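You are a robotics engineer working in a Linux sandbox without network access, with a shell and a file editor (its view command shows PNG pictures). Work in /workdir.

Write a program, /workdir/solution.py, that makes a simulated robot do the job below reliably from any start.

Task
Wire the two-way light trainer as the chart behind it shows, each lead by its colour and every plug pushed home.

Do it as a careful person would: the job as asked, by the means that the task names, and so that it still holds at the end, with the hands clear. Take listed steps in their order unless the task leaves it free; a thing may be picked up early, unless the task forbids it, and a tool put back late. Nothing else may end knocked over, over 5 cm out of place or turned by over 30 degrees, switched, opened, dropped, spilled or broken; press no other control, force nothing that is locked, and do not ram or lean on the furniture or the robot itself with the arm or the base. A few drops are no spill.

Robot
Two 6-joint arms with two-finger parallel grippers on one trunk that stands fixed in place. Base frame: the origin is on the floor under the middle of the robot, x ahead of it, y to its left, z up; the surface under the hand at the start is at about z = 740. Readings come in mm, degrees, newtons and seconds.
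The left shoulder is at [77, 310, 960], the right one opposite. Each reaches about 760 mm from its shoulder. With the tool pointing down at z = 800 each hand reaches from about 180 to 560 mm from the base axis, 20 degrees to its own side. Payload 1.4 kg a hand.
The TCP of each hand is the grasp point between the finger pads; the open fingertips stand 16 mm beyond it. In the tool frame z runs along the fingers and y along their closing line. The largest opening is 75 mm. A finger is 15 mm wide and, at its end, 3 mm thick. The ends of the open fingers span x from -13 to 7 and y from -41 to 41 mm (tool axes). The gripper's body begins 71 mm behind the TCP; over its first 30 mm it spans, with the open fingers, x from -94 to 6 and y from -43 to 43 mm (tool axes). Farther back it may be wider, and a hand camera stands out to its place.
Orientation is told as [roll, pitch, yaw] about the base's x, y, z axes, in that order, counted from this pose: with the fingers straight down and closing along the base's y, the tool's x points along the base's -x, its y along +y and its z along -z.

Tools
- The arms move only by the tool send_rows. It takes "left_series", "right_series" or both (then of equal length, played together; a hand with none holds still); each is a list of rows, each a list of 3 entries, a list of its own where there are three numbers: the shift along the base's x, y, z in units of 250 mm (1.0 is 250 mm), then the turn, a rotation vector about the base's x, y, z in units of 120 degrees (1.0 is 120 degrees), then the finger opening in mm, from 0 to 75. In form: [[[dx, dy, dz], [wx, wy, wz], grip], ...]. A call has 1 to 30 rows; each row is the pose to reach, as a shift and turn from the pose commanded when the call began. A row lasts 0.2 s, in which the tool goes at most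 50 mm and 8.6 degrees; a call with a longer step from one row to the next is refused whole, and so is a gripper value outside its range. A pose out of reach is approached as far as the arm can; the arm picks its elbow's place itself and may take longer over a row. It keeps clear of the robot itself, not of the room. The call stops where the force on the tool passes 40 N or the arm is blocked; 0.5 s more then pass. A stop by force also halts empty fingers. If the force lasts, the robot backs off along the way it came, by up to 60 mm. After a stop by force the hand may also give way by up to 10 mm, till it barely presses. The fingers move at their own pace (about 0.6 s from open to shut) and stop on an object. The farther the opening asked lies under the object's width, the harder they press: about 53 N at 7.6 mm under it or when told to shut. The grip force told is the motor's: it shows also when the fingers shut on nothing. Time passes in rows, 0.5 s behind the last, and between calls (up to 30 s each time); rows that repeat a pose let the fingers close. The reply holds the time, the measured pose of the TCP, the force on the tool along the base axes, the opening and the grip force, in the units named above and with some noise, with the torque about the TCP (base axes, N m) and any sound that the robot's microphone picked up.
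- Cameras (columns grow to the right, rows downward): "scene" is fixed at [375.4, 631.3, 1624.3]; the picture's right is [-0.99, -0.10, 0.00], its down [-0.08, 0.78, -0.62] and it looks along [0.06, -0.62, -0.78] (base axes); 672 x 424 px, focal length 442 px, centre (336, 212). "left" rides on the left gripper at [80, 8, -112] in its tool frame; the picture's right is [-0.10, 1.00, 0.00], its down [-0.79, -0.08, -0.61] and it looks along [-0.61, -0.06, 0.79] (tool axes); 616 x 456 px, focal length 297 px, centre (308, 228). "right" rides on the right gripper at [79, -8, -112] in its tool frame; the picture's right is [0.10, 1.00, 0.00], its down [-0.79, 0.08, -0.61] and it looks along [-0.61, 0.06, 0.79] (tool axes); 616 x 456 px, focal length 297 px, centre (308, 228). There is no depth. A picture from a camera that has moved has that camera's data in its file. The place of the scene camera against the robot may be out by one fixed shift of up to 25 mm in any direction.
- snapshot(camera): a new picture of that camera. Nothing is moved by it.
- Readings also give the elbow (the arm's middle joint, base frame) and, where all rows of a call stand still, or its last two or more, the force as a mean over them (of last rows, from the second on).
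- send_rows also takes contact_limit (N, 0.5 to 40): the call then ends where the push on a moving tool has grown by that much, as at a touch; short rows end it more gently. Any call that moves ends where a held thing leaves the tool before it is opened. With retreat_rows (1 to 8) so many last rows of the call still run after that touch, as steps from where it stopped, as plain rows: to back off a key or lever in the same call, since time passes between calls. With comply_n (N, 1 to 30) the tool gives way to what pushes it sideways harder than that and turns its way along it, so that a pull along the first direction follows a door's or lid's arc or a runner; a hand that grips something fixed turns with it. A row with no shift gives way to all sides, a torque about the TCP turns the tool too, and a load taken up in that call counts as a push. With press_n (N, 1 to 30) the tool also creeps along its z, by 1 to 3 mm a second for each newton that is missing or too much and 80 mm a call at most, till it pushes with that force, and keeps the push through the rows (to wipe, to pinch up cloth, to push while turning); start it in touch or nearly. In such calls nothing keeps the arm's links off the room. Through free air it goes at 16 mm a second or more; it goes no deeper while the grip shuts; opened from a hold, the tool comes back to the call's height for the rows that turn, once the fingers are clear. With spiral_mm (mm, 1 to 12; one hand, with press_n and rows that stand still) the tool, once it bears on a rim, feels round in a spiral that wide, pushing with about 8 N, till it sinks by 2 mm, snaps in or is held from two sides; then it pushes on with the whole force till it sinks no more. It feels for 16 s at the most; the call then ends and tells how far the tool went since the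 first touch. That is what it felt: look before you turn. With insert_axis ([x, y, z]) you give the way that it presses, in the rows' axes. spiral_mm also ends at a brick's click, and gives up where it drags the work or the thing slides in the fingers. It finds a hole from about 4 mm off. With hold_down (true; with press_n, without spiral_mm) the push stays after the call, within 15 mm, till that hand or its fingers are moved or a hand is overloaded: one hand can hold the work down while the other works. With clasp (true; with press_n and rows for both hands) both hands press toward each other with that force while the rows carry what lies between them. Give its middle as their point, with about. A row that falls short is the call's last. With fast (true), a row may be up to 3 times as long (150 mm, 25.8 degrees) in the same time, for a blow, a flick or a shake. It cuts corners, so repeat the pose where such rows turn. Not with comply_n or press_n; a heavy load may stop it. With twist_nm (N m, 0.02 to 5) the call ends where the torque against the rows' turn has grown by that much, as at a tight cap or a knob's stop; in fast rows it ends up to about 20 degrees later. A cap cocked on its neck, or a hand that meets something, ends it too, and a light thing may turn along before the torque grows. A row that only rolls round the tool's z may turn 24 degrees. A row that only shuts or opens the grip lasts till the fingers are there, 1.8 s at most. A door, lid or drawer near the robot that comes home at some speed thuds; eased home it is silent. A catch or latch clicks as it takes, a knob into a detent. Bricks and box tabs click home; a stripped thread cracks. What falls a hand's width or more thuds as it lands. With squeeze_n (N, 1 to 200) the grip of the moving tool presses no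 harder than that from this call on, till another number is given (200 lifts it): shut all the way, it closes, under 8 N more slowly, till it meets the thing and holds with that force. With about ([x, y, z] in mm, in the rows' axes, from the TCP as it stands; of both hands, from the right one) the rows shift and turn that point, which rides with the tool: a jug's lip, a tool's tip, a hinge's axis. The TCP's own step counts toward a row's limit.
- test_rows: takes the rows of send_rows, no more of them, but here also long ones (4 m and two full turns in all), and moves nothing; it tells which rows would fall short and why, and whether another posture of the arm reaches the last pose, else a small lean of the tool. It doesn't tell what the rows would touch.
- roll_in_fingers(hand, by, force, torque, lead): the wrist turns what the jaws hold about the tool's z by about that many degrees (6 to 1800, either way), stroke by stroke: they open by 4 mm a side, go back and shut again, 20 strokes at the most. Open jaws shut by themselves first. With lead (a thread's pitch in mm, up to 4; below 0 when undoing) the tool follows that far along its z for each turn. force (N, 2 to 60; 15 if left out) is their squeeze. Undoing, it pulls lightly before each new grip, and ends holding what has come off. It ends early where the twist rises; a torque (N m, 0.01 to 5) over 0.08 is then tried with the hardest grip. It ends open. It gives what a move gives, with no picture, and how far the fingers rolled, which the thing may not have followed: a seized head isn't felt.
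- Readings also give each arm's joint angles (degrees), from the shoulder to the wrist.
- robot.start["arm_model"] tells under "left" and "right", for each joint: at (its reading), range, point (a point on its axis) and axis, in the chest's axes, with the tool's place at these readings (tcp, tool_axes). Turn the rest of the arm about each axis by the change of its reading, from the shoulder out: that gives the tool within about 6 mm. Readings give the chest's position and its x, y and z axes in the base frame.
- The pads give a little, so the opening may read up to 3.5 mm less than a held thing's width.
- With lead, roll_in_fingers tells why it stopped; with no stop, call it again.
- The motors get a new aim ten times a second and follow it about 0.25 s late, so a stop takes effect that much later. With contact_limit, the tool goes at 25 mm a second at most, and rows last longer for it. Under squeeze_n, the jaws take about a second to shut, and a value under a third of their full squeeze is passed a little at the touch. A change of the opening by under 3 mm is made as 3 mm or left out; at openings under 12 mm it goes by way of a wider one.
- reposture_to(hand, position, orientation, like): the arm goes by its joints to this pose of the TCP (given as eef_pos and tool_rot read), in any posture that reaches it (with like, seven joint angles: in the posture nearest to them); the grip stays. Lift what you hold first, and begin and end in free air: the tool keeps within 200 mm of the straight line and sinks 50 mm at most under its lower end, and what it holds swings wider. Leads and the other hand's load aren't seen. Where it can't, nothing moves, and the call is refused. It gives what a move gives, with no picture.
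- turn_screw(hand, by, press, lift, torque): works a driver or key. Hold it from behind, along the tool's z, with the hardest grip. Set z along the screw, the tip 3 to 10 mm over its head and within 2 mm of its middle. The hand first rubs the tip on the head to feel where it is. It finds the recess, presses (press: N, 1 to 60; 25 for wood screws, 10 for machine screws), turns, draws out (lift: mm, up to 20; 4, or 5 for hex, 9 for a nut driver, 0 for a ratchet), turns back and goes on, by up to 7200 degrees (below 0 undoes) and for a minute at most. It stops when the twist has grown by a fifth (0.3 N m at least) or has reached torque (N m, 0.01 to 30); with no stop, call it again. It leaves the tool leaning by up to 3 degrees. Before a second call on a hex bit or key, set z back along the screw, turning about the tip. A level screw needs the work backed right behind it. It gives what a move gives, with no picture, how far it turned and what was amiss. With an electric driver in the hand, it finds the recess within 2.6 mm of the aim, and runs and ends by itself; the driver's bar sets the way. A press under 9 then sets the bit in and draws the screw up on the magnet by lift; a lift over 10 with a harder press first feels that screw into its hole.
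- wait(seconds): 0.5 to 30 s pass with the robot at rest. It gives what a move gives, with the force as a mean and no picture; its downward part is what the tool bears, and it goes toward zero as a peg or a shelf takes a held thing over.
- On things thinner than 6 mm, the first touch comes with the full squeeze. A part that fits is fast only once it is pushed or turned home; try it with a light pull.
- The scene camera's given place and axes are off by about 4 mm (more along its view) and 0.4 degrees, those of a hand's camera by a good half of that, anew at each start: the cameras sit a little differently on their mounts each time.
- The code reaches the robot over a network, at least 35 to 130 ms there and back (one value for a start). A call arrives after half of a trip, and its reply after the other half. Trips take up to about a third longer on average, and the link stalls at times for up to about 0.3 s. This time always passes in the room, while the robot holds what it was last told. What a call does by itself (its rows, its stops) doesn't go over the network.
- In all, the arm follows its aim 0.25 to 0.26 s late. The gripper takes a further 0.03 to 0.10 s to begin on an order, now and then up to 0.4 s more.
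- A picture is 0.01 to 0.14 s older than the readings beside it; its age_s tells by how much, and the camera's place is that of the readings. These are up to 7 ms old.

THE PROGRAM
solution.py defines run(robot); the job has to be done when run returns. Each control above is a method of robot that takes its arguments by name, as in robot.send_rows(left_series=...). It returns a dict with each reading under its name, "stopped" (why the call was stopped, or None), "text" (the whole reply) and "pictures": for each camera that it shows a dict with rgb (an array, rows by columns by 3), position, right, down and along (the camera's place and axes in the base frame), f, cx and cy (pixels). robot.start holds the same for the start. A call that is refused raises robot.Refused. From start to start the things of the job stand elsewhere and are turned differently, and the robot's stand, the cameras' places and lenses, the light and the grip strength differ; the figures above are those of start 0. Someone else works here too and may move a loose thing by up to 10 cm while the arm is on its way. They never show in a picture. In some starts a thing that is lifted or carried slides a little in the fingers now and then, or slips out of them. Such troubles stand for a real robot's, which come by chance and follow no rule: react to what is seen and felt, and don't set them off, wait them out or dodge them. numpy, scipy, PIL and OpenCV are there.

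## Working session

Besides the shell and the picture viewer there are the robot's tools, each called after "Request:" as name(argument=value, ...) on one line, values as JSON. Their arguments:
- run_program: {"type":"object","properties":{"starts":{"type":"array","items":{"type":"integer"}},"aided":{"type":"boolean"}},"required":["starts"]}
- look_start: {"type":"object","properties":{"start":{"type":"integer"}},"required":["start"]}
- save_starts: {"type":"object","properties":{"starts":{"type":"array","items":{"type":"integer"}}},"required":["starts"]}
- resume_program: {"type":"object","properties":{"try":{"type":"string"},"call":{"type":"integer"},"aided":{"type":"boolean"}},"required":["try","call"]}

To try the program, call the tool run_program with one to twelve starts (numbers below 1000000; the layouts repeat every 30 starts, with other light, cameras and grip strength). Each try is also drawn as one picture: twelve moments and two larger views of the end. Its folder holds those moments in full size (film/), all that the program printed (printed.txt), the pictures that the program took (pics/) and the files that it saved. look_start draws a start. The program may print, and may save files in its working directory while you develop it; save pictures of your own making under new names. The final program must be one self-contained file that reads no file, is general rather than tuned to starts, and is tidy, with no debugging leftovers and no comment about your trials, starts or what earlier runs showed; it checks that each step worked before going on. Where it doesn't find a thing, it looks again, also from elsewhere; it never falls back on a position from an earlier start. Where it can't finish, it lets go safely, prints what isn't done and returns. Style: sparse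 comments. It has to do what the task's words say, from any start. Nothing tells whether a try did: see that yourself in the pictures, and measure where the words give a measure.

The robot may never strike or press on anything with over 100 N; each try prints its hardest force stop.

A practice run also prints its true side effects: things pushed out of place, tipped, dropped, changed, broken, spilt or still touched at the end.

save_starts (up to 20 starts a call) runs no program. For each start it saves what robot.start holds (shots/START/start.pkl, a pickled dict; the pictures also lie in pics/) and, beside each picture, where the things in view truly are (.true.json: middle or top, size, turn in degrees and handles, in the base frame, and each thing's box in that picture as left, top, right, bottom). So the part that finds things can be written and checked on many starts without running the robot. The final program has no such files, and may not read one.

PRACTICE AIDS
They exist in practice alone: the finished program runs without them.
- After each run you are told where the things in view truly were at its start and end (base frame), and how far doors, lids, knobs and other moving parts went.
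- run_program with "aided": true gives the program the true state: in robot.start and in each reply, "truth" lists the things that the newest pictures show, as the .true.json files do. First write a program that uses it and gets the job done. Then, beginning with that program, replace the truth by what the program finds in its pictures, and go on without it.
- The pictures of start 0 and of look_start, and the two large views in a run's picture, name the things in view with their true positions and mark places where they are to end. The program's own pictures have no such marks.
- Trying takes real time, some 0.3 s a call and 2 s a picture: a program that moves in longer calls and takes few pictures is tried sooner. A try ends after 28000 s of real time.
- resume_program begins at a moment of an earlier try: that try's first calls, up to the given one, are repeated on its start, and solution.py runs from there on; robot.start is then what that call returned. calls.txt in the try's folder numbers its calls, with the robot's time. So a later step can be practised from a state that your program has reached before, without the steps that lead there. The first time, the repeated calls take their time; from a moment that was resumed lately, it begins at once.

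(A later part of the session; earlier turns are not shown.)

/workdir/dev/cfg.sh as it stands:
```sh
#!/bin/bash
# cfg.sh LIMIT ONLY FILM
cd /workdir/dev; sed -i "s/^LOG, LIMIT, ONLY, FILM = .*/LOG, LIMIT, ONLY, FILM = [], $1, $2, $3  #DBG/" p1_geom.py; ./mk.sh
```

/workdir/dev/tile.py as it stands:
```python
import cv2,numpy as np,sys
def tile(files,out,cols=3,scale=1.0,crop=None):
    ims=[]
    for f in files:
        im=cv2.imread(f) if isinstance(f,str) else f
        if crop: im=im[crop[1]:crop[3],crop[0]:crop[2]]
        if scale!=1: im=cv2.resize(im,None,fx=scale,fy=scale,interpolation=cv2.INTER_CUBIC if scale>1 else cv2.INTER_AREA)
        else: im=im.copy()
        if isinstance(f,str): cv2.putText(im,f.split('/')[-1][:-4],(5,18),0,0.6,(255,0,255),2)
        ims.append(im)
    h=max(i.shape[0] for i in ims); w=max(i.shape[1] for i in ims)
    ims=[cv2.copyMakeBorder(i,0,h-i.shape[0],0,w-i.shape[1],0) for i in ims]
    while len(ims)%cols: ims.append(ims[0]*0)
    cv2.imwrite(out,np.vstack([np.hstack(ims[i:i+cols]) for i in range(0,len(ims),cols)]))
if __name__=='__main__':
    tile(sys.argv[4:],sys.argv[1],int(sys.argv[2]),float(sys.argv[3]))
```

```bash
cd /workdir/dev && cat p1_geom.py p2_arm.py p5_move.py
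```

```text
"""Wire the two-way light trainer: find each plug, pick it up and push it into its socket."""
import collections
import itertools
import pickle, time, traceback  #DBG

import cv2
import numpy as np
from scipy.ndimage import uniform_filter1d
from scipy.optimize import least_squares, minimize

TABLE = 740.0
SIDES = ('left', 'right')

# Trainer frame: origin in the middle of the socket row, x into the panel, y left, z up.
SOCKET_HEIGHT = 40.0
GROUP = 126.0
SOCKET_Y = [-((i // 3 - 1.5) * GROUP + (i % 3 - 1) * 36.0) for i in range(12)]
SOCKET_LABELS = 'PE N L COM 1 2 1 2 COM L N PE'.split()
CHART = {'green': (0, 11), 'blue': (1, 10), 'brown': (2, 3),
         'black': (4, 6), 'grey': (5, 7), 'orange': (8, 9)}
LONG, SHORT = ('green', 'blue'), ('brown', 'black', 'grey', 'orange')
CORD_LENGTH = {'green': 580.0, 'blue': 510.0, **dict.fromkeys(SHORT, 300.0)}
TABLE_EDGE = -182.0
YELLOW_LABEL = np.array([52.0, 189.0, 34.0])

# Plug frame: origin in the middle of the body, x along the pin.
BODY, HALF, PIN, TAIL = 15.0, 6.0, 31.0, 24.0
HOME, LATCH = 14.3, 12.6

DOWN = np.diag([-1.0, 1.0, -1.0])
LOG, LIMIT, ONLY, FILM = [], 800, ('green',), True  #DBG
cv2.setNumThreads(1)  #DBG
def dbg(*a):  #DBG
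    with open('dbg.txt', 'a') as f:  #DBG
        print(*[np.round(x, 1).tolist() if isinstance(x, (np.ndarray, float, np.floating)) else x for x in a], file=f)  #DBG


def rot(degrees):
    return cv2.Rodrigues(np.radians(np.asarray(degrees, float)))[0]


def rotvec(R):
    return np.degrees(cv2.Rodrigues(R)[0].ravel())


def about(axis, degrees):
    angle = np.radians(degrees)
    i, j = (axis + 1) % 3, (axis + 2) % 3
    R = np.zeros(np.shape(angle) + (3, 3))
    R[..., axis, axis] = 1
    R[..., i, i] = R[..., j, j] = np.cos(angle)
    R[..., j, i], R[..., i, j] = np.sin(angle), -np.sin(angle)
    return R


def rot_z(degrees):
    return about(2, degrees)


def wrap(degrees):
    return (degrees + 180.0) % 360.0 - 180.0


def heading(v):
    return np.degrees(np.arctan2(v[..., 1], v[..., 0]))


def direction(degrees):
    return rot_z(degrees)[..., 0]


def norm(v):
    return np.linalg.norm(v, axis=-1)


def ramp(x, zero, one):
    return np.clip((x - zero) / (one - zero), 0, 1)


def blur(image, sigma):
    return cv2.GaussianBlur(image, (0, 0), sigma)


def corners(xs, ys, zs):
    return np.array(list(itertools.product(xs, ys, zs)), float)


def hand_rotation(yaw, tilt=0.0, roll=0.0):
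    """Fingers down, leaning forward by tilt and rolled about the forward direction."""
    return rot_z(yaw) @ about(0, roll) @ about(1, -tilt) @ DOWN


def hand_angles(R):
    """The yaw, tilt and roll of hand_rotation."""
    M = R @ DOWN
    return np.degrees([np.arctan2(-M[0, 1], M[1, 1]), np.arctan2(M[2, 0], M[2, 2]), np.arcsin(M[2, 1])])


class Pose:
    """One rigid pose, or an array of them."""

    def __init__(self, p, R=np.eye(3)):
        self.p, self.R = np.array(p, float), R

    def __matmul__(self, other):
        return Pose((self.R @ other.p[..., None])[..., 0] + self.p, self.R @ other.R)

    def __call__(self, points):
        return np.asarray(points) @ self.R.swapaxes(-1, -2) + (self.p if self.p.ndim == 1 else self.p[..., None, :])

    def __getitem__(self, index):
        return Pose(self.p[index], self.R[index])

    def inv(self):
        back = self.R.swapaxes(-1, -2)
        return Pose(-(back @ self.p[..., None])[..., 0], back)

    def moved(self, shift):
        return Pose(self.p + shift, self.R)

    @property
    def yaw(self):
        return heading(self.R[..., 0])


class Camera:
    """A pinhole camera; its pose is given in the frame of the points it projects."""

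    def __init__(self, pose, f, centre):
        self.pose, self.f, self.centre = pose, f, np.array(centre, float)

    def at(self, pose):
        return Camera(pose, self.f, self.centre)

    def seen_from(self, frame):
        return self.at(frame.inv() @ self.pose)

    def project(self, points):
        q = (points - self.pose.p) @ self.pose.R
        return q[..., :2] / np.maximum(q[..., 2:], 5.0) * self.f + self.centre

    def ray(self, pixels):
        d = (np.asarray(pixels, float) - self.centre) / self.f
        return np.concatenate([d, np.ones_like(d[..., :1])], -1) @ self.pose.R.T

    def on_level(self, pixels, z):
        d = self.ray(pixels)
        return self.pose.p + d * (z - self.pose.p[2]) / np.minimum(d[..., 2:], -1e-3)

    def sample(self, images, points):
        uv = self.project(points).astype(np.float32)
        return [cv2.remap(im, uv[..., 0], uv[..., 1], cv2.INTER_LINEAR) for im in images]

    def silhouette(self, solids, shape, grow=0):
        mask = np.zeros(shape[:2], np.uint8)
        for solid in solids:
            if ((solid - self.pose.p) @ self.pose.R[:, 2]).max() > 5:
                hull = cv2.convexHull(self.project(solid).round().astype(np.int32))
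                cv2.fillConvexPoly(mask, hull, 1)
        return cv2.dilate(mask, np.ones((2 * grow + 1,) * 2, np.uint8)).astype(np.float32)


def stated_camera(picture):
    axes = np.array([picture['right'], picture['down'], picture['along']], float).T
    u, _, vt = np.linalg.svd(axes)
    return Camera(Pose(picture['position'], u @ vt), picture['f'],
                  (picture['cx'] - 0.5, picture['cy'] - 0.5))


FINGER = np.array([[8, 0, 16], [8, 3, 16], [-4, 0, 16], [-4, 3, 16], [8, 7, -8], [-20, 0, -8],
                   [-20, 7, -8], [8, 27, -52], [8, 26, -66], [8, 0, -66], [-52, 0, -52],
                   [-52, 27, -52], [-94, 27, -66], [-94, 0, -66]], float)
FINGER_APEX = np.array([8.5, 1.2, 12.5])
JOINTS = [0, 1, 3, 4, 5, 6]
STICTION = np.array([0.45, 0.9, 0.9, 0.65, 0.55, 0.55])
STIFFNESS = np.array([80.0, 80.0, 80.0, 12.0, 11.0, 11.0])
# The corner of the robot's stand, with room for the hand's camera.
STAND = np.array([192.0, 446.0, 872.0])
DETOURS = corners((0, 12, -12, 30, -30, 60, -60, 90, -90), (0, -12, -25, 10),
                  (0, 10, -10, 22, -22, 40, -40, 65, -65, 100, -100, 150, -150, -220))


def fingertips(opening):
    return corners((8, -4), (-opening / 2 - 3, opening / 2 + 3), (16,))


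def gripper_solids(opening):
    solids = [part * [1, s, 1] + [0, s * opening / 2, 0]
              for s in (1, -1) for part in (FINGER[:7], FINGER[4:])]
    return solids + [corners((8, -94), (-46, 46), (-64, -100))]


class Setback(Exception):
    """A step did not work and has to be begun again."""


class Lost(Setback):
    """A thing was not found."""


class Arm:
    """Kinematics of one arm, with the errors between its readings and its true pose."""

    def __init__(self, start, side):
        model, chest = start['arm_model'][side], np.array(start['chest position'], float)
        self.side, self.sign = side, 1 if side == 'left' else -1
        self.q0 = np.array(model['at'], float)[JOINTS]
        # The elbow is kept bent and the wrist off the trunk.
        low, high = np.array(model['range'], float)[JOINTS].T
        self.low = np.maximum(low + 2, [-110, -25, 24, -90, 30, -180])
        self.high = np.minimum(high - 2, [110, 110, 160, 90, 150, 180])
        self.points = np.array(model['point'], float)[JOINTS] + chest
        axes = np.array(model['axis'], float)[JOINTS]
        self.axes = axes / np.linalg.norm(axes, axis=1)[:, None]
        self.tool0 = Pose(np.array(model['tcp']) + chest, rot(rotvec(np.array(model['tool_axes']).T)))
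        self.base = self.points[0]
        self.measure_links()
        self.q = self.q0.copy()
        self.read(start)
        self.cmd, self.aim = self.q.copy(), self.fk(self.q)
        self.grip, self.load = 75.0, 0.0
        self.lens = stated_camera(start['pictures'][side])
        self.stated_mount = self.fk(self.q).inv() @ self.lens.pose
        self.mount_shift = np.zeros(3)
        # Six joint offsets, sag of shoulder and elbow with reach, turn of the camera on its mount.
        self.errors = np.zeros(11)

    def measure_links(self):
        tool, _, points = self.chain(np.array([0.0, 0, 90, 90, 90, 0]))
        wrist = np.r_[points[5, :2], points[4, 2]]
        self.wrist, self.drop = tool.inv()(wrist), points[3, 2] - wrist[2]
        self.shoulder = (points[1] - self.base)[[2, 0]]
        self.links = np.diff(points[1:4, [2, 0]], axis=0)

    def read(self, reply):
        roll, pitch, yaw = reply[self.side + '_tool_rot']
        R = rot_z(yaw) @ about(1, pitch) @ about(0, roll) @ DOWN
        self.q = self.joints_of(Pose(reply[self.side + '_eef_pos'], R),
                                np.array(reply[self.side + '_joint angles'], float)[JOINTS])
        self.opening = reply[self.side + '_opening']
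        self.force = np.array(reply[self.side + '_ft_force'], float)

    def allow_for_lag(self):
        """What the joints lag by, beyond their friction, is added to all further commands."""
        self.cmd = self.q + np.clip(self.cmd - self.q, -1.5 * STICTION, 1.5 * STICTION)
        self.aim = self.fk(self.cmd)

    def joints_of(self, pose, near):
        q = self.ik(pose, near)
        return near if q is None else q

    def chain(self, q):
        R, t, axes, points = np.eye(3), np.zeros(3), [], []
        for axis, point, angle in zip(self.axes, self.points, q - self.q0):
            axes.append(R @ axis)
            points.append(R @ point + t)
            R = R @ rot(axis * angle)
            t = points[-1] - R @ point
        return Pose(t, R) @ self.tool0, np.array(axes), np.array(points)

    def fk(self, q):
        return self.chain(q)[0]

    def ik(self, pose, q):
        q = np.array(q, float)
        for _ in range(25):
            tool, axes, points = self.chain(q)
            J = np.vstack([np.radians(np.cross(axes, tool.p - points)).T, axes.T])
            error = np.r_[pose.p - tool.p, rotvec(pose.R @ tool.R.T)]
            if np.abs(error).max() < 0.005:
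                return q
            step = np.linalg.solve(J.T @ J + 1e-4 * np.eye(6), J.T @ error)
            q += step * min(1.0, 25.0 / np.abs(step).max())
        return None

    def joint_error(self, q, errors=None):
        e = self.errors if errors is None else errors
        return e[:6] + np.array([0, e[6], e[7], 0, 0, 0]) * (q[..., 1:2] - 30.0) / 30.0

    def tool(self, q=None, errors=None):
        q = self.q if q is None else q
        return self.fk(q + self.joint_error(q, errors))

    def mount(self, errors=None):
        e = self.errors if errors is None else errors
        # Turned about the fingertips, whose place in the picture is known.
        turn, pivot = rot(e[8:]), FINGER_APEX * [1, 0, 1]
        return Pose(pivot - turn @ pivot, turn) @ self.stated_mount.moved(self.mount_shift)

    def posture(self, pose):
        """Joint readings, in closed form, that put the true tool at each pose."""
        wrist = pose.p + pose.R @ self.wrist - self.base
        azimuth = heading(wrist)
        M = rot_z(-azimuth) @ pose.R @ DOWN
        pitch = np.arctan2(M[..., 0, 2], M[..., 2, 2])
        span = np.stack([wrist[..., 2] + self.drop * np.cos(pitch),
                         norm(wrist[..., :2]) + self.drop * np.sin(pitch)], -1) - self.shoulder
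        (a, b), (upper, fore) = norm(self.links), heading(self.links)
        bend = np.arccos(np.clip((norm(span) ** 2 - a * a - b * b) / (2 * a * b), -1, 1))
        q1 = heading(span) - np.degrees(np.arctan2(b * np.sin(bend), a + b * np.cos(bend))) - upper
        q2 = 90 + np.degrees(bend) - (fore - upper)
        q = np.stack([-self.sign * azimuth, q1, q2, 180 + np.degrees(pitch) - q1 - q2,
                      90 - self.sign * np.degrees(np.arcsin(np.clip(M[..., 1, 2], -1, 1))),
                      self.sign * np.degrees(np.arctan2(M[..., 1, 0], M[..., 1, 1]))], -1)
        return q - self.joint_error(q)

    def leeway(self, pose, reserve=0.0):
        """Degrees left to the nearest joint limit, less a reserve, or half the mm left to the robot's own body."""
        q, points = self.posture(pose), pose([self.stated_mount.p, (0, 34, -40), (0, -34, -40)])
        stand = (np.abs(points) - STAND).max(-1).min(-1)
        shoulder = norm((points[..., 0, :] - self.base)[..., :2]) - 105
        return np.minimum(np.minimum(q - self.low, self.high - q).min(-1) - reserve, np.minimum(stand, shoulder) / 2)

    def solve(self, pose):
        q = self.posture(pose)
        if (q < self.low - [1, 1, 10, 1, 1, 1]).any() or (q > self.high + 1).any():
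            raise Setback('a pose is out of reach')
        q = self.joints_of(pose, q + self.joint_error(q))
        return q - self.joint_error(q)

    def near(self, p, yaw, tilt=25.0, roll=0.0):
        """Joints for the reachable pose that is most like the one given."""
        turn, lean, pull = DETOURS.T
        outward = rot_z(heading(p - self.base))[:, 0]
        poses = Pose(p + pull[:, None] * outward, hand_rotation(yaw + turn, tilt + lean, roll))
        cost = np.abs(DETOURS) @ [0.7, 1, 1] + 100 * np.maximum(0, 3 - self.leeway(poses))
        return np.clip(self.posture(poses[cost.argmin()]), self.low, self.high)

    def over(self, tool, height):
        return self.near(np.r_[tool.p[:2], height], *hand_angles(tool.R))

    def give(self, q, force, point, torque=np.zeros(3)):
        """How far the soft joints must be aimed beyond q to exert a force at a point of the tool."""
        tool, axes, points = self.chain(q + self.joint_error(q))
        return np.degrees((axes * (np.cross(tool(point) - points, force) / 1000 + torque)).sum(1) / STIFFNESS)


class View:
    """One picture of a hand camera."""

    def __init__(self, arm, picture):
        self.arm, self.rgb, self.opening = arm, np.asarray(picture['rgb']), arm.opening
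        self.q = arm.joints_of(stated_camera(picture).pose @ arm.stated_mount.inv(), arm.q)
        self.in_hand = arm.lens.at(arm.mount())
        self.free = 1 - self.in_hand.silhouette(gripper_solids(self.opening), self.rgb.shape, 4)
        self.measured = None

    @property
    def camera(self):
        return self.arm.lens.at(self.measured or self.arm.tool(self.q) @ self.arm.mount())


def fingertip_shift(arm, views):
    """How far the camera sits from its stated place, by the tips of the open fingers."""
    bright = np.max([v.rgb.max(-1) for v in views], 0).astype(np.float32)
    tips = np.array([FINGER_APEX * [1, s, 1] + [0, s * views[0].opening / 2, 0] for s in (-1, 1)])
    found = []
    for u, v in arm.lens.at(arm.stated_mount).project(tips):
        patch = cv2.resize(cv2.getRectSubPix(bright, (41, 51), (u, v + 5)), None, fx=4, fy=4,
                           interpolation=cv2.INTER_CUBIC)
        dark = patch < (np.percentile(patch, 4) + np.percentile(patch[:120], 60)) / 2
        _, labels, stats, _ = cv2.connectedComponentsWithStats(dark.astype(np.uint8))
        rows, cols = np.nonzero(labels == 1 + stats[1:, 4].argmax())
        band = cols[(rows > rows.min() + 8) & (rows < rows.min() + 24)]
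        if not 3 < len(band) / 60 < 11:
            return None
        found.append([u - 20.4 + band.mean() / 4, v - 20.4 + rows.min() / 4])
    fit = least_squares(lambda d: (arm.lens.at(arm.stated_mount.moved(d)).project(tips) - found).ravel(),
                        np.zeros(3))
    return fit.x + [0, 0.4 * arm.sign, 0] if np.abs(fit.fun).max() < 1.0 and norm(fit.x) < 12 else None




# A dying swing, which lets the joints settle in the middle of their friction.
DITHER = np.outer((-0.7, 0.6, -0.5, 0.4, -0.3, 0.15, 0.0), STICTION * [1, 1.35, -1, 1, 1, 1])
STRAIN = np.array([2.5, 3.2, 3.2, 5.5, 5.5, 6.0])


def glide(arm, start, goal, step=44.0, straight=True):
    """Tool poses from one joint vector to another, turning as the joints would."""
    a, b, count = arm.fk(start), arm.fk(goal), 1
    while True:
        poses = []
        for s in np.linspace(0, 1, count + 1):
            pose, line = arm.fk(start + (goal - start) * s), a.p + (b.p - a.p) * s
            poses.append(Pose(line if straight else np.r_[pose.p[:2], line[2]], pose.R))
        worst = max(max(norm(u.p - v.p) / step, norm(rotvec(u.R @ v.R.T)) / 7.8) for u, v in zip(poses, poses[1:]))
        if worst <= 1:
            return poses[1:]
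        count = max(count + 1, int(count * worst))


def route(arm, goals, **manner):
    return [pose for start, goal in zip(goals, goals[1:]) for pose in glide(arm, start, goal, **manner)]


def evenly(goals):
    """Joint goals along the same way, smoothed so that a dangling plug does not start to swing."""
    way = np.r_[0, np.cumsum(norm(np.diff(goals, axis=0)) + 1e-6)]
    steps = np.linspace(0, way[-1], int(np.clip(way[-1] / 2.5, 8, 25)))
    path = np.array([np.interp(steps, way, angles) for angles in np.transpose(goals)]).T
    return uniform_filter1d(np.pad(path, ((3, 3), (0, 0)), 'edge'), 6, axis=0, mode='nearest')[1:]


def row_to(arm, pose):
    return [((pose.p - arm.aim.p) / 250).tolist(), (rotvec(pose.R @ arm.aim.R.T) / 120).tolist(), float(arm.grip)]


class Rig:
    """Moves the arms and takes pictures."""

    def __init__(self, robot):
        self.robot = robot
        self.arms = [Arm(robot.start, side) for side in SIDES]
        self.snapped = False
        self.reply = robot.start  #DBG

    def reaches(self, arm, tool):
        """Whether the robot, asked without moving it, finds a pose clear of its own body."""
        rows = {arm.side + '_series': [row_to(arm, arm.fk(arm.posture(tool)))]}
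        return arm.leeway(tool) > 10 or 'no clear posture' not in self.robot.test_rows(**rows)['text']

    def play(self, arm, path):
        """Plays a list of tool poses; returns why it stopped, or None."""
        while path:
            rows = list(itertools.takewhile(lambda row: norm(row[1]) < 1.25, (row_to(arm, pose) for pose in path[:30])))
            reply = self.robot.send_rows(**{arm.side + '_series': rows})
            self.reply = reply  #DBG
            arm.read(reply)
            self.snapped |= 'snap' in str(reply.get('heard'))
            short = 'out of reach' in reply['text'] and norm(arm.force) < 6
            if 'out of reach' in reply['text']: dbg('  !! short', [l for l in reply['text'].splitlines() if 'out of reach' in l][0][55:160], [f.name for f in traceback.extract_stack()[-5:-1]])  #DBG
            arm.aim = arm.fk(arm.q) if reply['stopped'] or short else path[len(rows) - 1]
            arm.cmd, path = arm.joints_of(arm.aim, arm.q), path[len(rows):]
            LOG.append(('move', dict(side=arm.side, q=arm.q, cmd=arm.cmd, text=reply['text'] if reply['stopped'] or reply.get('heard') else '', clock=reply['clock'], F=arm.force, opening=arm.opening, n=len(rows), by=[f.name for f in traceback.extract_stack()[-4:-1]])))  #DBG
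            if reply['stopped'] or reply.get('heard'): dbg('  !!', reply['clock'], str(reply['stopped'])[:90], reply.get('heard'))  #DBG
            if reply['stopped']:
                return reply['stopped']
            if reply['clock'] > LIMIT: raise TimeoutError  #DBG
        return None

    def drive(self, arm, goals, then=(), **manner):
        """Goes through joint goals, which may lie beyond what the hand touches, and then through offsets."""
        return self.play(arm, route(arm, [arm.cmd, *goals], **manner) + route(arm, [goals[-1], *(goals[-1] + d for d in then)]))

    def held_back(self, arm, force):
        stretch = np.interp(arm.q[2], (30, 70), (1, 0))
        return (norm(arm.force) > force + 3.5 * stretch and (np.abs(arm.cmd - arm.q) > STRAIN * (1 + 1.6 * stretch)).any()
                or norm(arm.aim.p - arm.fk(arm.q).p) > 32 + 25 * stretch)

    def go(self, arm, goals, **manner):
        """A move that is meant to touch nothing; returns how far the joints then lag."""
        stopped = self.drive(arm, goals, **manner)
        if stopped:
            raise Setback(stopped)
        if np.abs(arm.cmd - arm.q).max() > 3: dbg('  !! lag', arm.cmd - arm.q, 'q', arm.q, 'F', arm.force)  #DBG
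        if self.held_back(arm, 6):
            self.drive(arm, [arm.q])
            raise Setback('the hand is held back')
        return arm.cmd - arm.q

    def move(self, arm, *goals, **manner):
        if goals:
            self.go(arm, goals, **manner)
            arm.allow_for_lag()

    def creep(self, arm, near, goal, within):
        """Comes up to near with each joint already turning towards goal; returns their lag, which then stays the same."""
        way, line = np.sign(goal - near), arm.fk(goal).p - arm.fk(near).p
        run, lead = way * np.maximum(0.6 * np.abs(goal - near) + STICTION, 2.8 * STICTION), 0.7 * way * STICTION
        for i in range(6):
            lag = self.go(arm, [near + lead - share * run for share in (1, 1, 0.75, 0.5, 0.25, 0)], step=20)
            off = norm(np.cross(arm.fk(arm.q).p - arm.fk(near).p, line)) / norm(line)
            if i and off < within + 1.2 * max(0, i - 2):
                dbg('    crept', i + 1, arm.fk(arm.q).p - arm.fk(near).p)  #DBG
                return lag
            lead = (lead + lag) / 2 if i else lag
        raise Setback('the hand does not come into line')

    def tow(self, arm, *goals):
        """Moves what is held in short stages, and backs off if a lead holds it back."""
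        path = route(arm, [arm.cmd, *goals], step=27)
        while path:
            stage = 57 if norm(arm.force) < 4.5 else 30
            back, count = arm.cmd, 1 + sum(norm(pose.p - arm.aim.p) < stage for pose in path[1:5])
            stopped, path = self.play(arm, path[:count]), path[count:]
            self.check_held(arm)
            if stopped or self.held_back(arm, 4) or norm(arm.force) > np.interp(arm.q[2], (30, 70), (13, 9)):
                dbg('  !! caught', arm.cmd - arm.q, 'F', arm.force)  #DBG
                self.drive(arm, [back])
                raise Setback('a lead is caught')

    def holding(self, arm):
        return arm.grip < 2 and arm.opening > arm.load

    def check_held(self, arm):
        if not self.holding(arm):
            raise Setback('the fingers are empty')

    def set_grip(self, arm, opening):
        arm.grip = opening
        self.play(arm, [arm.aim])

    def look(self, arm):
        reply = self.robot.snapshot(camera=arm.side)
        view = View(arm, reply['pictures'][arm.side])
        view.truth = reply.get('truth')  #DBG
        self.n = getattr(self, 'n', 0) + 1; view.n = self.n  #DBG
        view.entry = dict(n=self.n, side=arm.side, picture={**reply['pictures'][arm.side], 'rgb': None}, truth=view.truth, opening=arm.opening, errors=arm.errors.copy(), shift=arm.mount_shift.copy(), q=view.q, place=self.calibration.place.copy(), seated=dict(self.seated), clock=self.reply['clock'], by=[f.name for f in traceback.extract_stack() if f.name not in ('scan', 'look')][-1])  #DBG
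        LOG.append(('snap', view.entry))  #DBG
        return view
```

```bash
cd /workdir/dev && cat p6_plan.py; cat t_ins.py; cat summ.py
```

```text
OPEN, SHUT, PINCH = 26.0, 11.2, 18.0
STANDOFF = 14.0
FLEX = 0.4
RELAY = 25.0
LANE = -115.0
ROLLS = (0, 12, -12, 24, -24, 35, -35, 45, -45)
CAMERA_SOLID = corners((60, 100), (-30, 30), (-92, -135))
MOTOR_SOLID = corners((5, -90), (-55, 55), (-100, -200))
# Room that is better left alone: the chart behind the trainer and the bench to its sides.
SOFT_SOLIDS = [corners((200, 450), (-330, 330), (-40, 300)), corners((-190, 450), (540, 900), (-40, 30)),
               corners((-190, 450), (-900, -560), (-40, 30))]

Plan = collections.namedtuple('Plan', 'cost risk arm target tool turn tilt roll skew direct', defaults=[None] * 8)
Tug = collections.namedtuple('Tug', 'cost arm target tool skew goal spot roll', defaults=[None] * 6 + [0])


def hand_points(opening):
    return np.unique([a + (b - a) * s for solid in gripper_solids(opening) + [CAMERA_SOLID, MOTOR_SOLID]
                      for a, b in itertools.combinations(solid, 2) if norm(a - b) > 10
                      for s in (0, 0.25, 0.5, 0.75, 1)], axis=0)


def clearance(tools, points, solids):
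    points = tools(points).astype(np.float32)
    low, high, least = points.min(1), points.max(1), np.full(len(points), 99.0)
    for solid in solids:
        a, b = np.float32(solid.min(0)), np.float32(solid.max(0))
        close = ((low < b + 15) & (high > a - 15)).all(1)
        gap = np.maximum(a - points[close], points[close] - b)
        least[close] = np.minimum(least[close], (norm(np.maximum(gap, 0)) + np.minimum(gap.max(-1), 0)).min(-1))
    return least


def grasp_poses(turn, tilt, roll, along, opening):
    """Tool poses in the frame of a lying plug, with the fingertips on the table."""
    R = hand_rotation(0, tilt, roll)
    z = -HALF - (R @ fingertips(opening).T)[..., 2, :].min(-1)
    hand = Pose(np.stack([-(R @ [2, 0, 16])[..., 0], -z * R[..., 2, 1] / R[..., 1, 1], z], -1), R)
    return Pose(np.multiply.outer(along, [1, 0, 0]), rot_z(turn)) @ hand


def at_socket(socket, depth, R=np.eye(3), offset=(0, 0)):
    """A plug's pose in the trainer frame, with the tip of its pin at that depth."""
    return Pose([depth, SOCKET_Y[socket] + offset[0], offset[1]], R) @ Pose([-PIN, 0, 0])


def cord_root(socket):
    return np.array([-50.0, SOCKET_Y[socket], 0])


def spots_at(points, yaw):
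    """Poses of lying plugs in the trainer frame."""
    return lying(points[..., 0], points[..., 1], yaw, -SOCKET_HEIGHT)


def backwards(hold):
    return abs(hand_angles(hold.R)[0]) > 90


def aloft(arm, hold, colour, points, clear=70):
    """Tool poses, high up, from which a held lead hangs with its lower pin that far over these points."""
    way, extra = (points - arm.base) * [1, 1, 0], CORD_LENGTH[colour] - 300
    yaw, tilt = heading(way), np.interp(norm(way), (280, 600), (47, 77)) + 0.21 * extra
    ahead = -70 if backwards(hold) else -30 if colour in LONG else 22
    return Pose(points * [1, 1, 0] + ahead * direction(yaw) + [0, 0, TABLE + 368 + 0.93 * extra + clear], hand_rotation(yaw, tilt))


class Planner:
    """Chooses arms, grasps and places to lay a plug down. Costs are on one scale; 30 is a doubtful step."""

    def __init__(self, calibration, seated):
        self.calibration, self.seated = calibration, seated
        self.arms, self.table, self.failures = calibration.arms, TableMap(), []
        self.turn, self.skew, self.roll, self.tilt, self.along = np.array(list(itertools.product(
            (0, 180), (0, 10, -10, 20, -20, 30, -30), (0, 8, -8, 16, -16), (25, 16, 34, 6, 42), (-3, -7))), float).T
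        self.grasps = grasp_poses(self.turn + self.skew, self.tilt, self.roll, self.along * (1 - np.abs(self.skew) / 30), OPEN)
        self.holds = grasp_poses(0, self.tilt[:10], 0, self.along[:10], SHUT)
        self.style = (0.2 * np.abs(self.tilt - 32) + 0.2 * np.abs(self.roll) + self.roll ** 2 / 50 + self.turn / 40
                      + 2 * np.maximum(0, self.tilt + np.abs(self.roll) / 2 - 41)
                      + 0.1 * np.abs(self.skew) + self.skew ** 2 / 100 - 0.3 * (self.along + 3))
        self.open_hand, self.shut_hand = hand_points(OPEN), hand_points(SHUT)

    @property
    def trainer(self):
        return self.calibration.trainer

    def solids(self):
        return TRAINER_SOLIDS + [corners((-44, 0), SOCKET_Y[s] + np.array([-7, 7]), (-7, 7)) for s in self.seated]

    def table_cost(self, arm, tools):
        """The cost of putting the open hand at each of these poses; infinite where it cannot go."""
        leeway = np.minimum(arm.leeway(tools), arm.leeway(tools.moved([0, 0, 25])))
        cost, reached = np.full(len(leeway), np.inf), leeway > 1
        if reached.any():
            local = self.trainer.inv() @ tools[reached]
            cords = [corners((-80, -44), SOCKET_Y[s] + np.array([-15, 15]), (-30, 4)) for s in self.seated]
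            hard = clearance(local, self.open_hand, self.solids())
            soft = clearance(local, self.open_hand, SOFT_SOLIDS + cords)
            sight = tools[reached](np.linspace(arm.stated_mount.p - [0, 0, 26], [25, 0, 16], 12))
            hidden = (np.abs(sight) < STAND - [30, 15, 25]).all(-1).any(-1)
            cost[reached] = np.where(hard < 3, np.inf, 5 * ramp(leeway[reached], 10, 0) + 12 * ramp(hard, 14, 3)
                                     + 15 * ramp(soft, 5, -30) + 30 * hidden)
        return cost

    def socket_cost(self, arm, holds, socket, start=-STANDOFF - 6, margin=0):
        """The cost of pushing a plug home, for each roll about its pin and each way of holding it."""
        costs = []
        for roll in ROLLS:
            home, before = [at_socket(socket, depth, about(0, roll)) @ holds for depth in (HOME, start)]
            leeway = np.minimum(arm.leeway(self.trainer @ home, 10), arm.leeway(self.trainer @ before, 3))
            room = clearance(home, self.shut_hand, TRAINER_SOLIDS)
            costs.append(np.where((leeway < margin) | (room < margin / 2), np.inf, 10 * np.maximum(0, -leeway)
                                  + abs(roll) / 6 + roll ** 2 / 144 + 8 * ramp(leeway, 15, 0) + 12 * ramp(room, 7, 0)))
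        return np.array(costs)

    def past_failures(self, point, skew=0, roll=0):
        return sum(8 + 12 * ramp(np.abs(skew - failed.skew) + np.abs(roll - failed.roll), 25, 0)
                   for failed in self.failures if norm(failed.target.p - point) < 15)

    def pick(self, plug, socket):
        """The best way to pick a plug up: straight for its socket, or else to lay it down better."""
        tools, best = plug @ self.grasps, Plan(np.inf, np.inf)
        style = self.style + self.past_failures(plug.p, self.skew, self.roll)
        for arm in self.arms:
            onward = np.minimum(np.resize(self.socket_cost(arm, self.holds, socket).min(0), len(style)) + self.turn, RELAY)
            cost = style + onward + 1e4 * (arm.leeway(tools) < 1)
            for batch in np.array_split(np.argsort(cost), 20):
                if cost[batch[0]] > min(best.cost, 1e3):
                    break
                total = cost[batch] + self.table_cost(arm, tools[batch])
                if total.min() < best.cost:
                    i = batch[total.argmin()]
                    best = Plan(total.min(), total.min() - onward[i], arm, plug, tools[i], self.turn[i], self.tilt[i],
                                self.roll[i], self.skew[i], onward[i] < RELAY)
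        return best

    def clutter(self, spots, colour, doubt):
        footprint = spots(corners(np.linspace(-20 - doubt, 26 + doubt, 18), np.linspace(-18 - doubt, 18 + doubt, 16), (0,)))
        return 1 - np.minimum(self.table.at('wood', footprint) + self.table.at(colour, footprint), 1).mean(1)

    def best_spots(self, spots, cost, colour, socket, doubt=0.0):
        """Which of these places suit a plug that is to be taken on to a socket; returns them with their costs."""
        cost, tools = cost + 80 * self.clutter(spots, colour, doubt), self.trainer @ spots @ self.grasps[0]
        takers = [(arm, min(self.socket_cost(arm, self.holds[:1], socket).min(), RELAY)) for arm in self.arms]
        best = np.argsort(cost + np.min([extra + 45 * (arm.leeway(tools) < 1) for arm, extra in takers], 0))[:200]
        return best, cost[best] + np.min([extra + np.minimum(self.table_cost(arm, tools[best]), 45)
                                          for arm, extra in takers], 0)

    def resting_place(self, arm, hold, colour, socket, anchor, nearby):
        """Where to lay a held plug so that some arm can take it from there to its socket."""
        grid = corners(np.arange(-140, -50, 12), np.arange(-378, 379, 18), np.arange(-120, 121, 20))
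        spots = spots_at(grid, grid[:, 2])
        cord, tools = spots([[-55, 0, 0]])[:, 0], self.trainer @ spots @ hold
        cost = (0.02 * np.abs(grid[:, 2]) + 0.01 * np.abs(grid[:, 1] - SOCKET_Y[socket]) + 10 * ramp(cord[:, 0], -165, -200)
                + 1e3 * (arm.leeway(tools) < 1))
        if anchor is None:
            cost += 8 * ramp(cord[:, 0], -135, -185)
        else:
            cost += np.maximum(0, norm(cord - cord_root(anchor)) + 130 - CORD_LENGTH[colour]) / 2
        if nearby:
            cost += 0.15 * np.abs(norm((tools.p - arm.tool().p)[:, :2]) - 45)
        best, cost = self.best_spots(spots, cost, colour, socket)
        cost += self.table_cost(arm, tools[best])
        if cost.min() > 500:
            raise Setback('there is no place to lay the plug down')
        dbg('  rest', cost.min(), grid[best[cost.argmin()]])  #DBG
        return self.trainer @ spots[best[cost.argmin()]]

    def landing(self, arm, hold, colour, y, socket):
        """Where to let the dangling twin down while the held plug is brought to y: the cost, the aim and where it ends."""
        grid = corners(np.arange(-130, -53, 8), np.r_[-230:-89:10, 90:231:10], (0,))
        spots = spots_at(grid + [0, y, 0], heading(grid - [LANE, 0, 0]))
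        # It hangs back towards the robot, and is dragged along where the cord runs out.
        drag = np.outer(np.clip(grid[:, 1], -140, 140) - grid[:, 1], [0, 0.6 * (colour in SHORT), 0])
        rests = spots.moved(drag + [-20, 0, 0])
        cost = (20 * (grid[:, 1] * (SOCKET_Y[socket] - y) < 0) + 0.03 * (230 - np.abs(grid[:, 1]))
                + 10 * ramp(grid[:, 0], -105, -135) + 40 * self.clutter(rests.moved(drag), colour, 8)
                + 1e3 * (arm.leeway(aloft(arm, hold, colour, (self.trainer @ spots @ Pose([PIN, 0, 0])).p)) < 2))
        best, cost = self.best_spots(rests, cost, colour, socket, 10)
        i = best[cost.argmin()]
        return cost.min(), self.trainer @ spots[i], self.trainer @ rests[i]

    def traces(self, colour, anchor, plug):
        """Guesses at a free plug's cord: points from the plug's end on, the length of cord up to each, and a cost."""
        if plug is not None:
            path = self.table.trace(colour, plug([-TAIL, 0, 0]), plug.yaw + 180, 270)
            yield path, 5.0 * np.arange(len(path)), 0
        if anchor is not None:
            path = self.table.trace(colour, cord_root(anchor), 180, CORD_LENGTH[colour])
            yield path[::-1], CORD_LENGTH[colour] - 10 - 5.0 * np.arange(len(path))[::-1], 0
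        for lump in self.table.lumps(colour)[:4]:
            if plug is None or norm(lump - plug.p) > 25:
                path = self.table.trace(colour, lump, np.arange(0, 360, 20), 200)
                yield path, 5.0 * np.arange(len(path)) - TAIL, 25

    def pinches(self, colour, anchor, path, lengths, doubt):
        """The clearest points of a traced cord, each with the best way to pinch it."""
        cords, lengths = spots_at(path[2:-2], heading(path[:-4] - path[4:]))[::3], lengths[2:-2:3]
        core, flanks = [cords(corners(np.arange(-12, 13, 2), ys, (0,))) for ys in ((0,), (-13, -10, -7, 7, 10, 13))]
        raised = (anchor is not None) & (CORD_LENGTH[colour] - lengths < 105)
        costs = (30 * (1 - self.table.at(colour, core).mean(1)) + 90 * (1 - self.table.at('wood', flanks).mean(1))
                 + lengths / 20 + 1e3 * (raised | (lengths < 20)) + [self.past_failures(p) for p in self.trainer(cords.p)])
        turn, skew, tilt = corners((0, 180), (0, 22, -22, 44, -44, 58, -58), (7, 14, 22, 32, 42)).T
        grasps = grasp_poses(turn + skew, tilt, 0, 0 * turn, PINCH)
        for i in np.argsort(costs)[:12]:
            tools = self.trainer @ cords[i] @ grasps
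            for arm in self.arms:
                cost = costs[i] + self.table_cost(arm, tools) + skew ** 2 / 100 + 0.45 * (tilt - 6)
                if cost.min() < 100:
                    best = cost.argmin()
                    yield Tug(cost[best] + doubt, arm, self.trainer @ cords[i], tools[best], skew[best]), lengths[i]

    def drag(self, pinch, length, end, colour, socket, anchor):
        """Adds to a pinch the goal that leaves the trailing plug, now at end, in the best place."""
        start = self.trainer.inv()(pinch.target.p)
        turn, far, _ = corners(np.arange(0, 360, 12), np.arange(30, 331, 20), (0,)).T
        shifts = far[:, None] * direction(turn)
        goals = start + shifts
        pull = (goals - end) * [1, 1, 0]
        moved = norm(pull) - length - TAIL
        line = end + np.linspace(0.1, 1, 16)[:, None, None] * pull
        barred = (((line[..., 0] > -4) & (line[..., 0] < 106) & (np.abs(line[..., 1]) < 275)).any(0) | (moved < 35)
                  | (goals[:, 0] < TABLE_EDGE + 30) | (goals[:, 0] > 160) | (np.abs(goals[:, 1]) > 490))
        swerve = np.abs(wrap(heading(pull) - heading(start - end)))
        barred |= swerve > 100 if anchor is None else norm(goals - cord_root(anchor)) > CORD_LENGTH[colour] - length - 30
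        tools = Pose(pinch.tool.p + shifts @ self.trainer.R.T + [0, 0, 10], np.tile(pinch.tool.R, (len(far), 1, 1)))
        cost = (0.12 * swerve + far / 50 + (30 if anchor is None else 6) * ramp(goals[:, 0], -105, -150)
                + 1e3 * (barred | (pinch.arm.leeway(tools) < 1)))
        spots = spots_at(end + moved[:, None] * direction(heading(pull)), heading(-pull))
        best, cost = self.best_spots(spots, cost, colour, socket, 6)
        halfway = tools[best].moved((pinch.tool.p - tools[best].p) / 2 + [0, 0, 20])
        cost += (self.table_cost(pinch.arm, tools[best]) + self.table_cost(pinch.arm, halfway)) / 3
        i = best[cost.argmin()]
        return pinch._replace(cost=pinch.cost + cost.min(), goal=tools[i], spot=self.trainer @ spots[i])

    def tug(self, colour, socket, anchor, plug):
        """The best way to draw a plug into the open by its cord."""
        best, plug = Tug(500), plug and self.trainer.inv() @ plug
        for path, lengths, doubt in self.traces(colour, anchor, plug):
            if len(path) > 6:
                end = np.r_[path[0], 0] + (lengths[0] + TAIL) * direction(heading(path[0] - path[4]))
                end = plug.p if plug and not doubt else end
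                for pinch, length in sorted(self.pinches(colour, anchor, path, lengths, doubt), key=lambda p: p[0].cost):
                    if pinch.cost < best.cost:
                        best = min(best, self.drag(pinch, length, end, colour, socket, anchor), key=lambda t: t.cost)
        return best


class Approach:
    """A held plug in front of its socket."""

    def __init__(self, arm, frame, hold, socket, roll):
        self.arm, self.frame, self.hold, self.socket, self.roll = arm, frame, hold, socket, roll

    @property
    def pin(self):
        return self.hold.inv()([PIN, 0, 0])

    def above(self, height):
        return height * about(0, self.roll)[1:, 2]

    def tool(self, depth, offset=(0, 0)):
        return self.frame @ at_socket(self.socket, depth, about(0, self.roll), offset) @ self.hold

    def aim(self, depth, force=0.0, offset=(0, 0), torque=(0, 0)):
        """Joint goal that pushes with a force; it bears down a little, as the tip rises under load."""
        q = self.arm.solve(self.tool(depth, offset))
        return q + self.arm.give(q, self.frame.R @ [force, 0, -0.15 * force], self.pin, self.frame.R @ [0, *torque])

    def push(self, force, torque=(0, 0)):
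        return self.aim(HOME + FLEX * force, force, torque=torque)

    def tip(self):
        return (self.frame.inv() @ self.arm.tool())(self.pin) - [0, SOCKET_Y[self.socket], 0]

    def most_force(self):
        """The hardest push that the wrist bears in this posture."""
        return min(30, 26 / np.abs(self.aim(HOME, 1) - self.aim(HOME)).max())
# t_ins.py run:t0:t1 ...  first insert view with fitted hold
from lib import *
ims=[]
for s in sys.argv[1:]:
    name,a,b=s.split(':'); r=Run(name)
    for n in [n for n,e in r.snaps.items() if e['by'] in('lift','insert') and float(a)<e['clock']<float(b)][:2]:
        v=r.view(n); e=v.entry; h0=Pose(*e['hold']); h=fit_hold(v,e['colour'],h0)
        im,cam=zoomed(v,v.in_hand,[5,0,5],half=55,z=3)
        outline(im,cam,SEATED_SOLIDS,h.inv(),(255,0,255))
        cv2.circle(im,tuple(cam.project(h.inv()([PIN,0,0])).astype(int)),3,(0,0,255),-1)
        im=im[::-1,::-1].copy()
        t=[x for x in v.truth if 'plug' in x['name'] and norm(np.array(x['centre'])-v.arm.tool(v.q).p)<35]
        pl=v.arm.tool(v.q)@h.inv()
        cv2.putText(im,f"{name[-3:]} {n} fit {np.degrees(np.arcsin(pl.R[2,0])):.0f} true {[x['tilt'] for x in t]} h{hand_angles(h.R)[1]:.0f}",(3,15),0,0.5,(255,255,255),2); ims.append(im)
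tile(ims,'t.png',4,1.0)
import re,glob,sys
SH={'the plug has left its socket':'LEFT','the hand does not come into line':'LINE','no arm reaches the socket':'NOARM','a pose is out of reach':'REACH','the lead is not where it was':'NOTTHERE','the fingers are empty':'EMPTY','the fingers stand on something':'STAND','a lead is caught':'CAUGHT','the hand is held back':'HELD','the pin does not find the socket':'NOPIN','the grip is not clean':'UNCLEAN','another cord is between the fingers':'STRAY','no plug within reach was found':'LOST','the plug has not gone in':'NOTIN','there is more than the cord between the fingers':'FAT'}
for f in sorted(glob.glob('/workdir/runs/%s*/dbg.txt'%sys.argv[1]),key=lambda f:int(f.split('start')[1].split('/')[0])):
    if len(sys.argv)>2 and f.split('start')[1].split('/')[0] not in sys.argv[2:]: continue
    out=''; last=None; k=0; done=False
    for l in open(f):
        w=l.split()
        if l.startswith('== again'): out+=f' again{w[2]}'
        elif l.startswith('== '): out+=(f' |{w[1][:3].replace('gre','grn' if w[1]=='green' else 'gry')}' if w[1]!=last else '')+f' {float(w[2]):.0f}'; last=w[1]
        elif l.startswith(' plan'): out+=f's{w[2]}{w[3][0]}'
        elif l.startswith(' tug'): out+='t'
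        elif l.startswith('  grip') and float(w[1])<6.5 and float(w[1])>1.2: out+='T'
        elif l.startswith('  rest'): out+='R'
        elif l.startswith('   met'): out+='.'
        elif l.startswith('   push'):
            if not done: k+=1; done=w[-1]=='True'
        elif l.startswith('   eased'): out+=f'p{k}'+('*' if done else '?'); k=0; done=False
        elif l.startswith('  gap') and float(w[2])>0.75: out+=f' g{w[1]}={w[2]}'
        elif l.startswith('  SETBACK'): m=l[10:].strip(); out+='!'+SH.get(m,m[:25])
        elif l.startswith('  !! short'): out+='~'
        elif l.startswith('END'): out+=' '+l.strip().split('MB')[0]
    print(f.split('/')[-2][4:]+':',out)
```

```bash
cd /workdir/dev && mkdir -p old/b32 && cp p[1-9]*_*.py old/b32/ && ./cfg.sh 2600 "()" False && cat lib.py | head -n 70; grep -n "hold\|met\|tried" ../runs/032_start44/dbg.txt | sed -n 1,200p | awk 'NR>0' | grep -n "" | sed -n 30,75p | cut -c1-150
```

```text
1959 ../solution.py
import json,sys,os,glob
PARTS=[p for p in sorted(os.listdir('/workdir/dev')) if p[0]=='p' and p[1].isdigit() and p.endswith('.py')]
for _p in PARTS: exec(compile(open('/workdir/dev/'+_p).read(),'/workdir/dev/'+_p,'exec'))
np.set_printoptions(precision=1,suppress=True,linewidth=170)
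def dbg(*a): pass
class Run:
    def __init__(s,name):
        s.dir=glob.glob(f'/workdir/runs/*{name}')[-1]
        s.log,s.start=pickle.load(open(s.dir+'/log.pkl','rb'))
        s.snaps={e['n']:e for t,e in s.log if t=='snap'}
        s.files=sorted((f for f in glob.glob(s.dir+'/pics/*.png') if not f.split('/')[-1].startswith('000') and 'scene' not in f),key=lambda f:int(f.split('/')[-1].split('_')[0]))
        s.arms={x:Arm(s.start,x) for x in SIDES}
    def view(s,n,final=False):
        import copy
        e=s.snaps[n]; a=copy.copy(s.arms[e['side']]); a.errors=e['errors']; a.mount_shift=e['shift']; a.opening=e['opening']; a.q=e['q']
        v=View(a,{**e['picture'],'rgb':cv2.imread(s.files[n-1])[...,::-1].copy()}); v.truth=e['truth']; v.n=n; v.entry=e
        v.trainer=Pose(e['place'][:3],rot_z(e['place'][3])); return v
    def sheet(s,ns,cols=3,scale=0.8,out='/workdir/dev/t.png'):
        ims=[]
        for n in ns:
            im=cv2.imread(s.files[n-1])[::-1,::-1].copy(); cv2.putText(im,str(n),(5,22),0,0.8,(255,0,255),2); ims.append(im)
        tile(ims,out,cols,scale)
def zoomed(v,cam,centre,half=60,z=5):
    u,w=cam.project(np.array(centre,float))
    M=np.array([[z,0,(half-u)*z],[0,z,(half-w)*z]])
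    im=cv2.warpAffine(np.ascontiguousarray(v.rgb[...,::-1]),M,(2*half*z,2*half*z),flags=cv2.INTER_CUBIC)
    return im,Camera(cam.pose,cam.f*z,cam.centre*z+M[:,2])
def outline(im,cam,solids,pose,col):
    for s in solids: cv2.polylines(im,[cv2.convexHull((cam.project(pose(s))*16).astype(np.int32))],True,col,1,cv2.LINE_AA,4)
from tile import tile
30:188:   met (0, 0.8) [-0.3, -2.7, -4.9] F [-6.8, 4.9, 1.5]
31:189:   tried [3.3, 0.6, -5.5] F [-13.6, 2.1, 2.9]
32:191:   met (0, 6) [4.3, -1.0, 4.4] F [-8.5, 6.4, 3.0]
33:192:   tried [13.9, 2.2, 4.8] F [-12.8, 2.1, 4.0]
34:228:   hold [-2.7, 2.0, 7.6] 91
35:229:   hold [-0.9, -0.5, -0.5] 88
36:233:   met (0, 0.8) [4.1, 0.2, -1.6] F [-4.0, -0.7, 1.6]
37:234:   tried [7.5, 0.2, -0.1] F [-10.7, 1.1, 2.1]
38:236:   met (0, 0.8) [1.1, 0.2, -0.0] F [-9.8, 1.7, 6.8]
39:237:   tried [4.5, 0.5, 1.6] F [-14.0, 1.1, 7.2]
40:239:   met (0, 3.5) [1.8, 0.3, 1.1] F [-5.3, -0.2, 3.8]
41:240:   tried [6.5, 0.2, 2.6] F [-12.6, 0.8, 4.2]
42:261:   hold [-3.3, -0.9, -1.2] 87
43:265:   hold [0.1, -0.1, -0.7] 82
44:269:   met (0, 0.8) [8.6, -0.3, -0.6] F [-5.2, -1.9, 0.5]
45:270:   tried [16.7, -0.3, 0.3] F [-12.2, -0.5, 0.8]
46:290:   hold [0.8, 0.5, -0.3] 78
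47:291:   hold [-0.5, 0.1, 0.8] 76
48:295:   met (0, 0.8) [2.9, 0.7, -0.7] F [-7.0, 1.8, 2.3]
49:296:   tried [13.8, 1.4, 1.1] F [-8.8, 0.1, 0.7]
50:309:   hold [-1.5, -0.4, -0.4] 70
51:311:   hold [-0.1, 0.1, 0.4] 71
52:315:   met (0, 0.8) [7.3, 0.4, 0.3] F [-1.8, -0.7, -0.5]
53:316:   tried [17.5, 2.3, 0.3] F [-11.3, 3.0, 2.3]
54:329:   hold [-0.3, 0.0, -0.3] 80
55:330:   hold [-0.2, 0.1, 0.4] 66
56:334:   met (0, 0.8) [7.7, 0.2, 0.4] F [-2.8, 0.2, -0.8]
57:335:   tried [16.4, 1.7, 0.9] F [-10.1, 0.0, 1.0]
58:348:   hold [-0.8, -0.1, -1.2] 67
59:350:   hold [0.4, 0.3, -0.7] 69
60:354:   met (0, 0.8) [5.0, 0.1, -2.7] F [-2.9, -0.8, -0.7]
61:355:   tried [8.4, 1.3, -2.0] F [-11.5, 1.1, 2.7]
62:357:   met (0, 0.8) [0.7, 0.6, 0.1] F [-3.3, -1.2, 0.6]
63:358:   tried [3.9, 1.1, 0.5] F [-10.3, 0.2, 1.1]
64:360:   met (0, 3.5) [0.7, 0.6, -0.5] F [-4.6, 0.5, 0.1]
65:361:   tried [3.7, 1.4, 0.8] F [-11.0, 1.0, 2.3]
66:363:   met (0, -2) [-2.4, 1.2, -7.1] F [-5.6, 0.7, 0.5]
67:364:   tried [0.1, 2.0, -6.1] F [-11.0, -0.9, 1.8]
68:365:   hold [0.2, 0.2, -0.8] 74
69:369:   met (0, 0.8) [-1.4, 0.6, -4.2] F [-4.7, 1.6, -0.0]
70:370:   tried [0.9, 1.0, -3.2] F [-11.0, -0.6, 2.0]
71:372:   met (0, 0.8) [4.0, 2.4, -1.9] F [-5.4, 1.0, 0.5]
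72:373:   tried [8.1, 3.4, -0.2] F [-9.2, -0.5, 2.1]
73:375:   met (0, 6) [1.1, 0.3, 2.8] F [-3.4, -0.6, 1.2]
74:376:   tried [3.6, 1.0, 1.9] F [-12.9, 1.2, 2.0]
75:378:   met (-2.5, 1) [1.2, -2.0, -1.6] F [-6.2, 1.6, 0.7]
```

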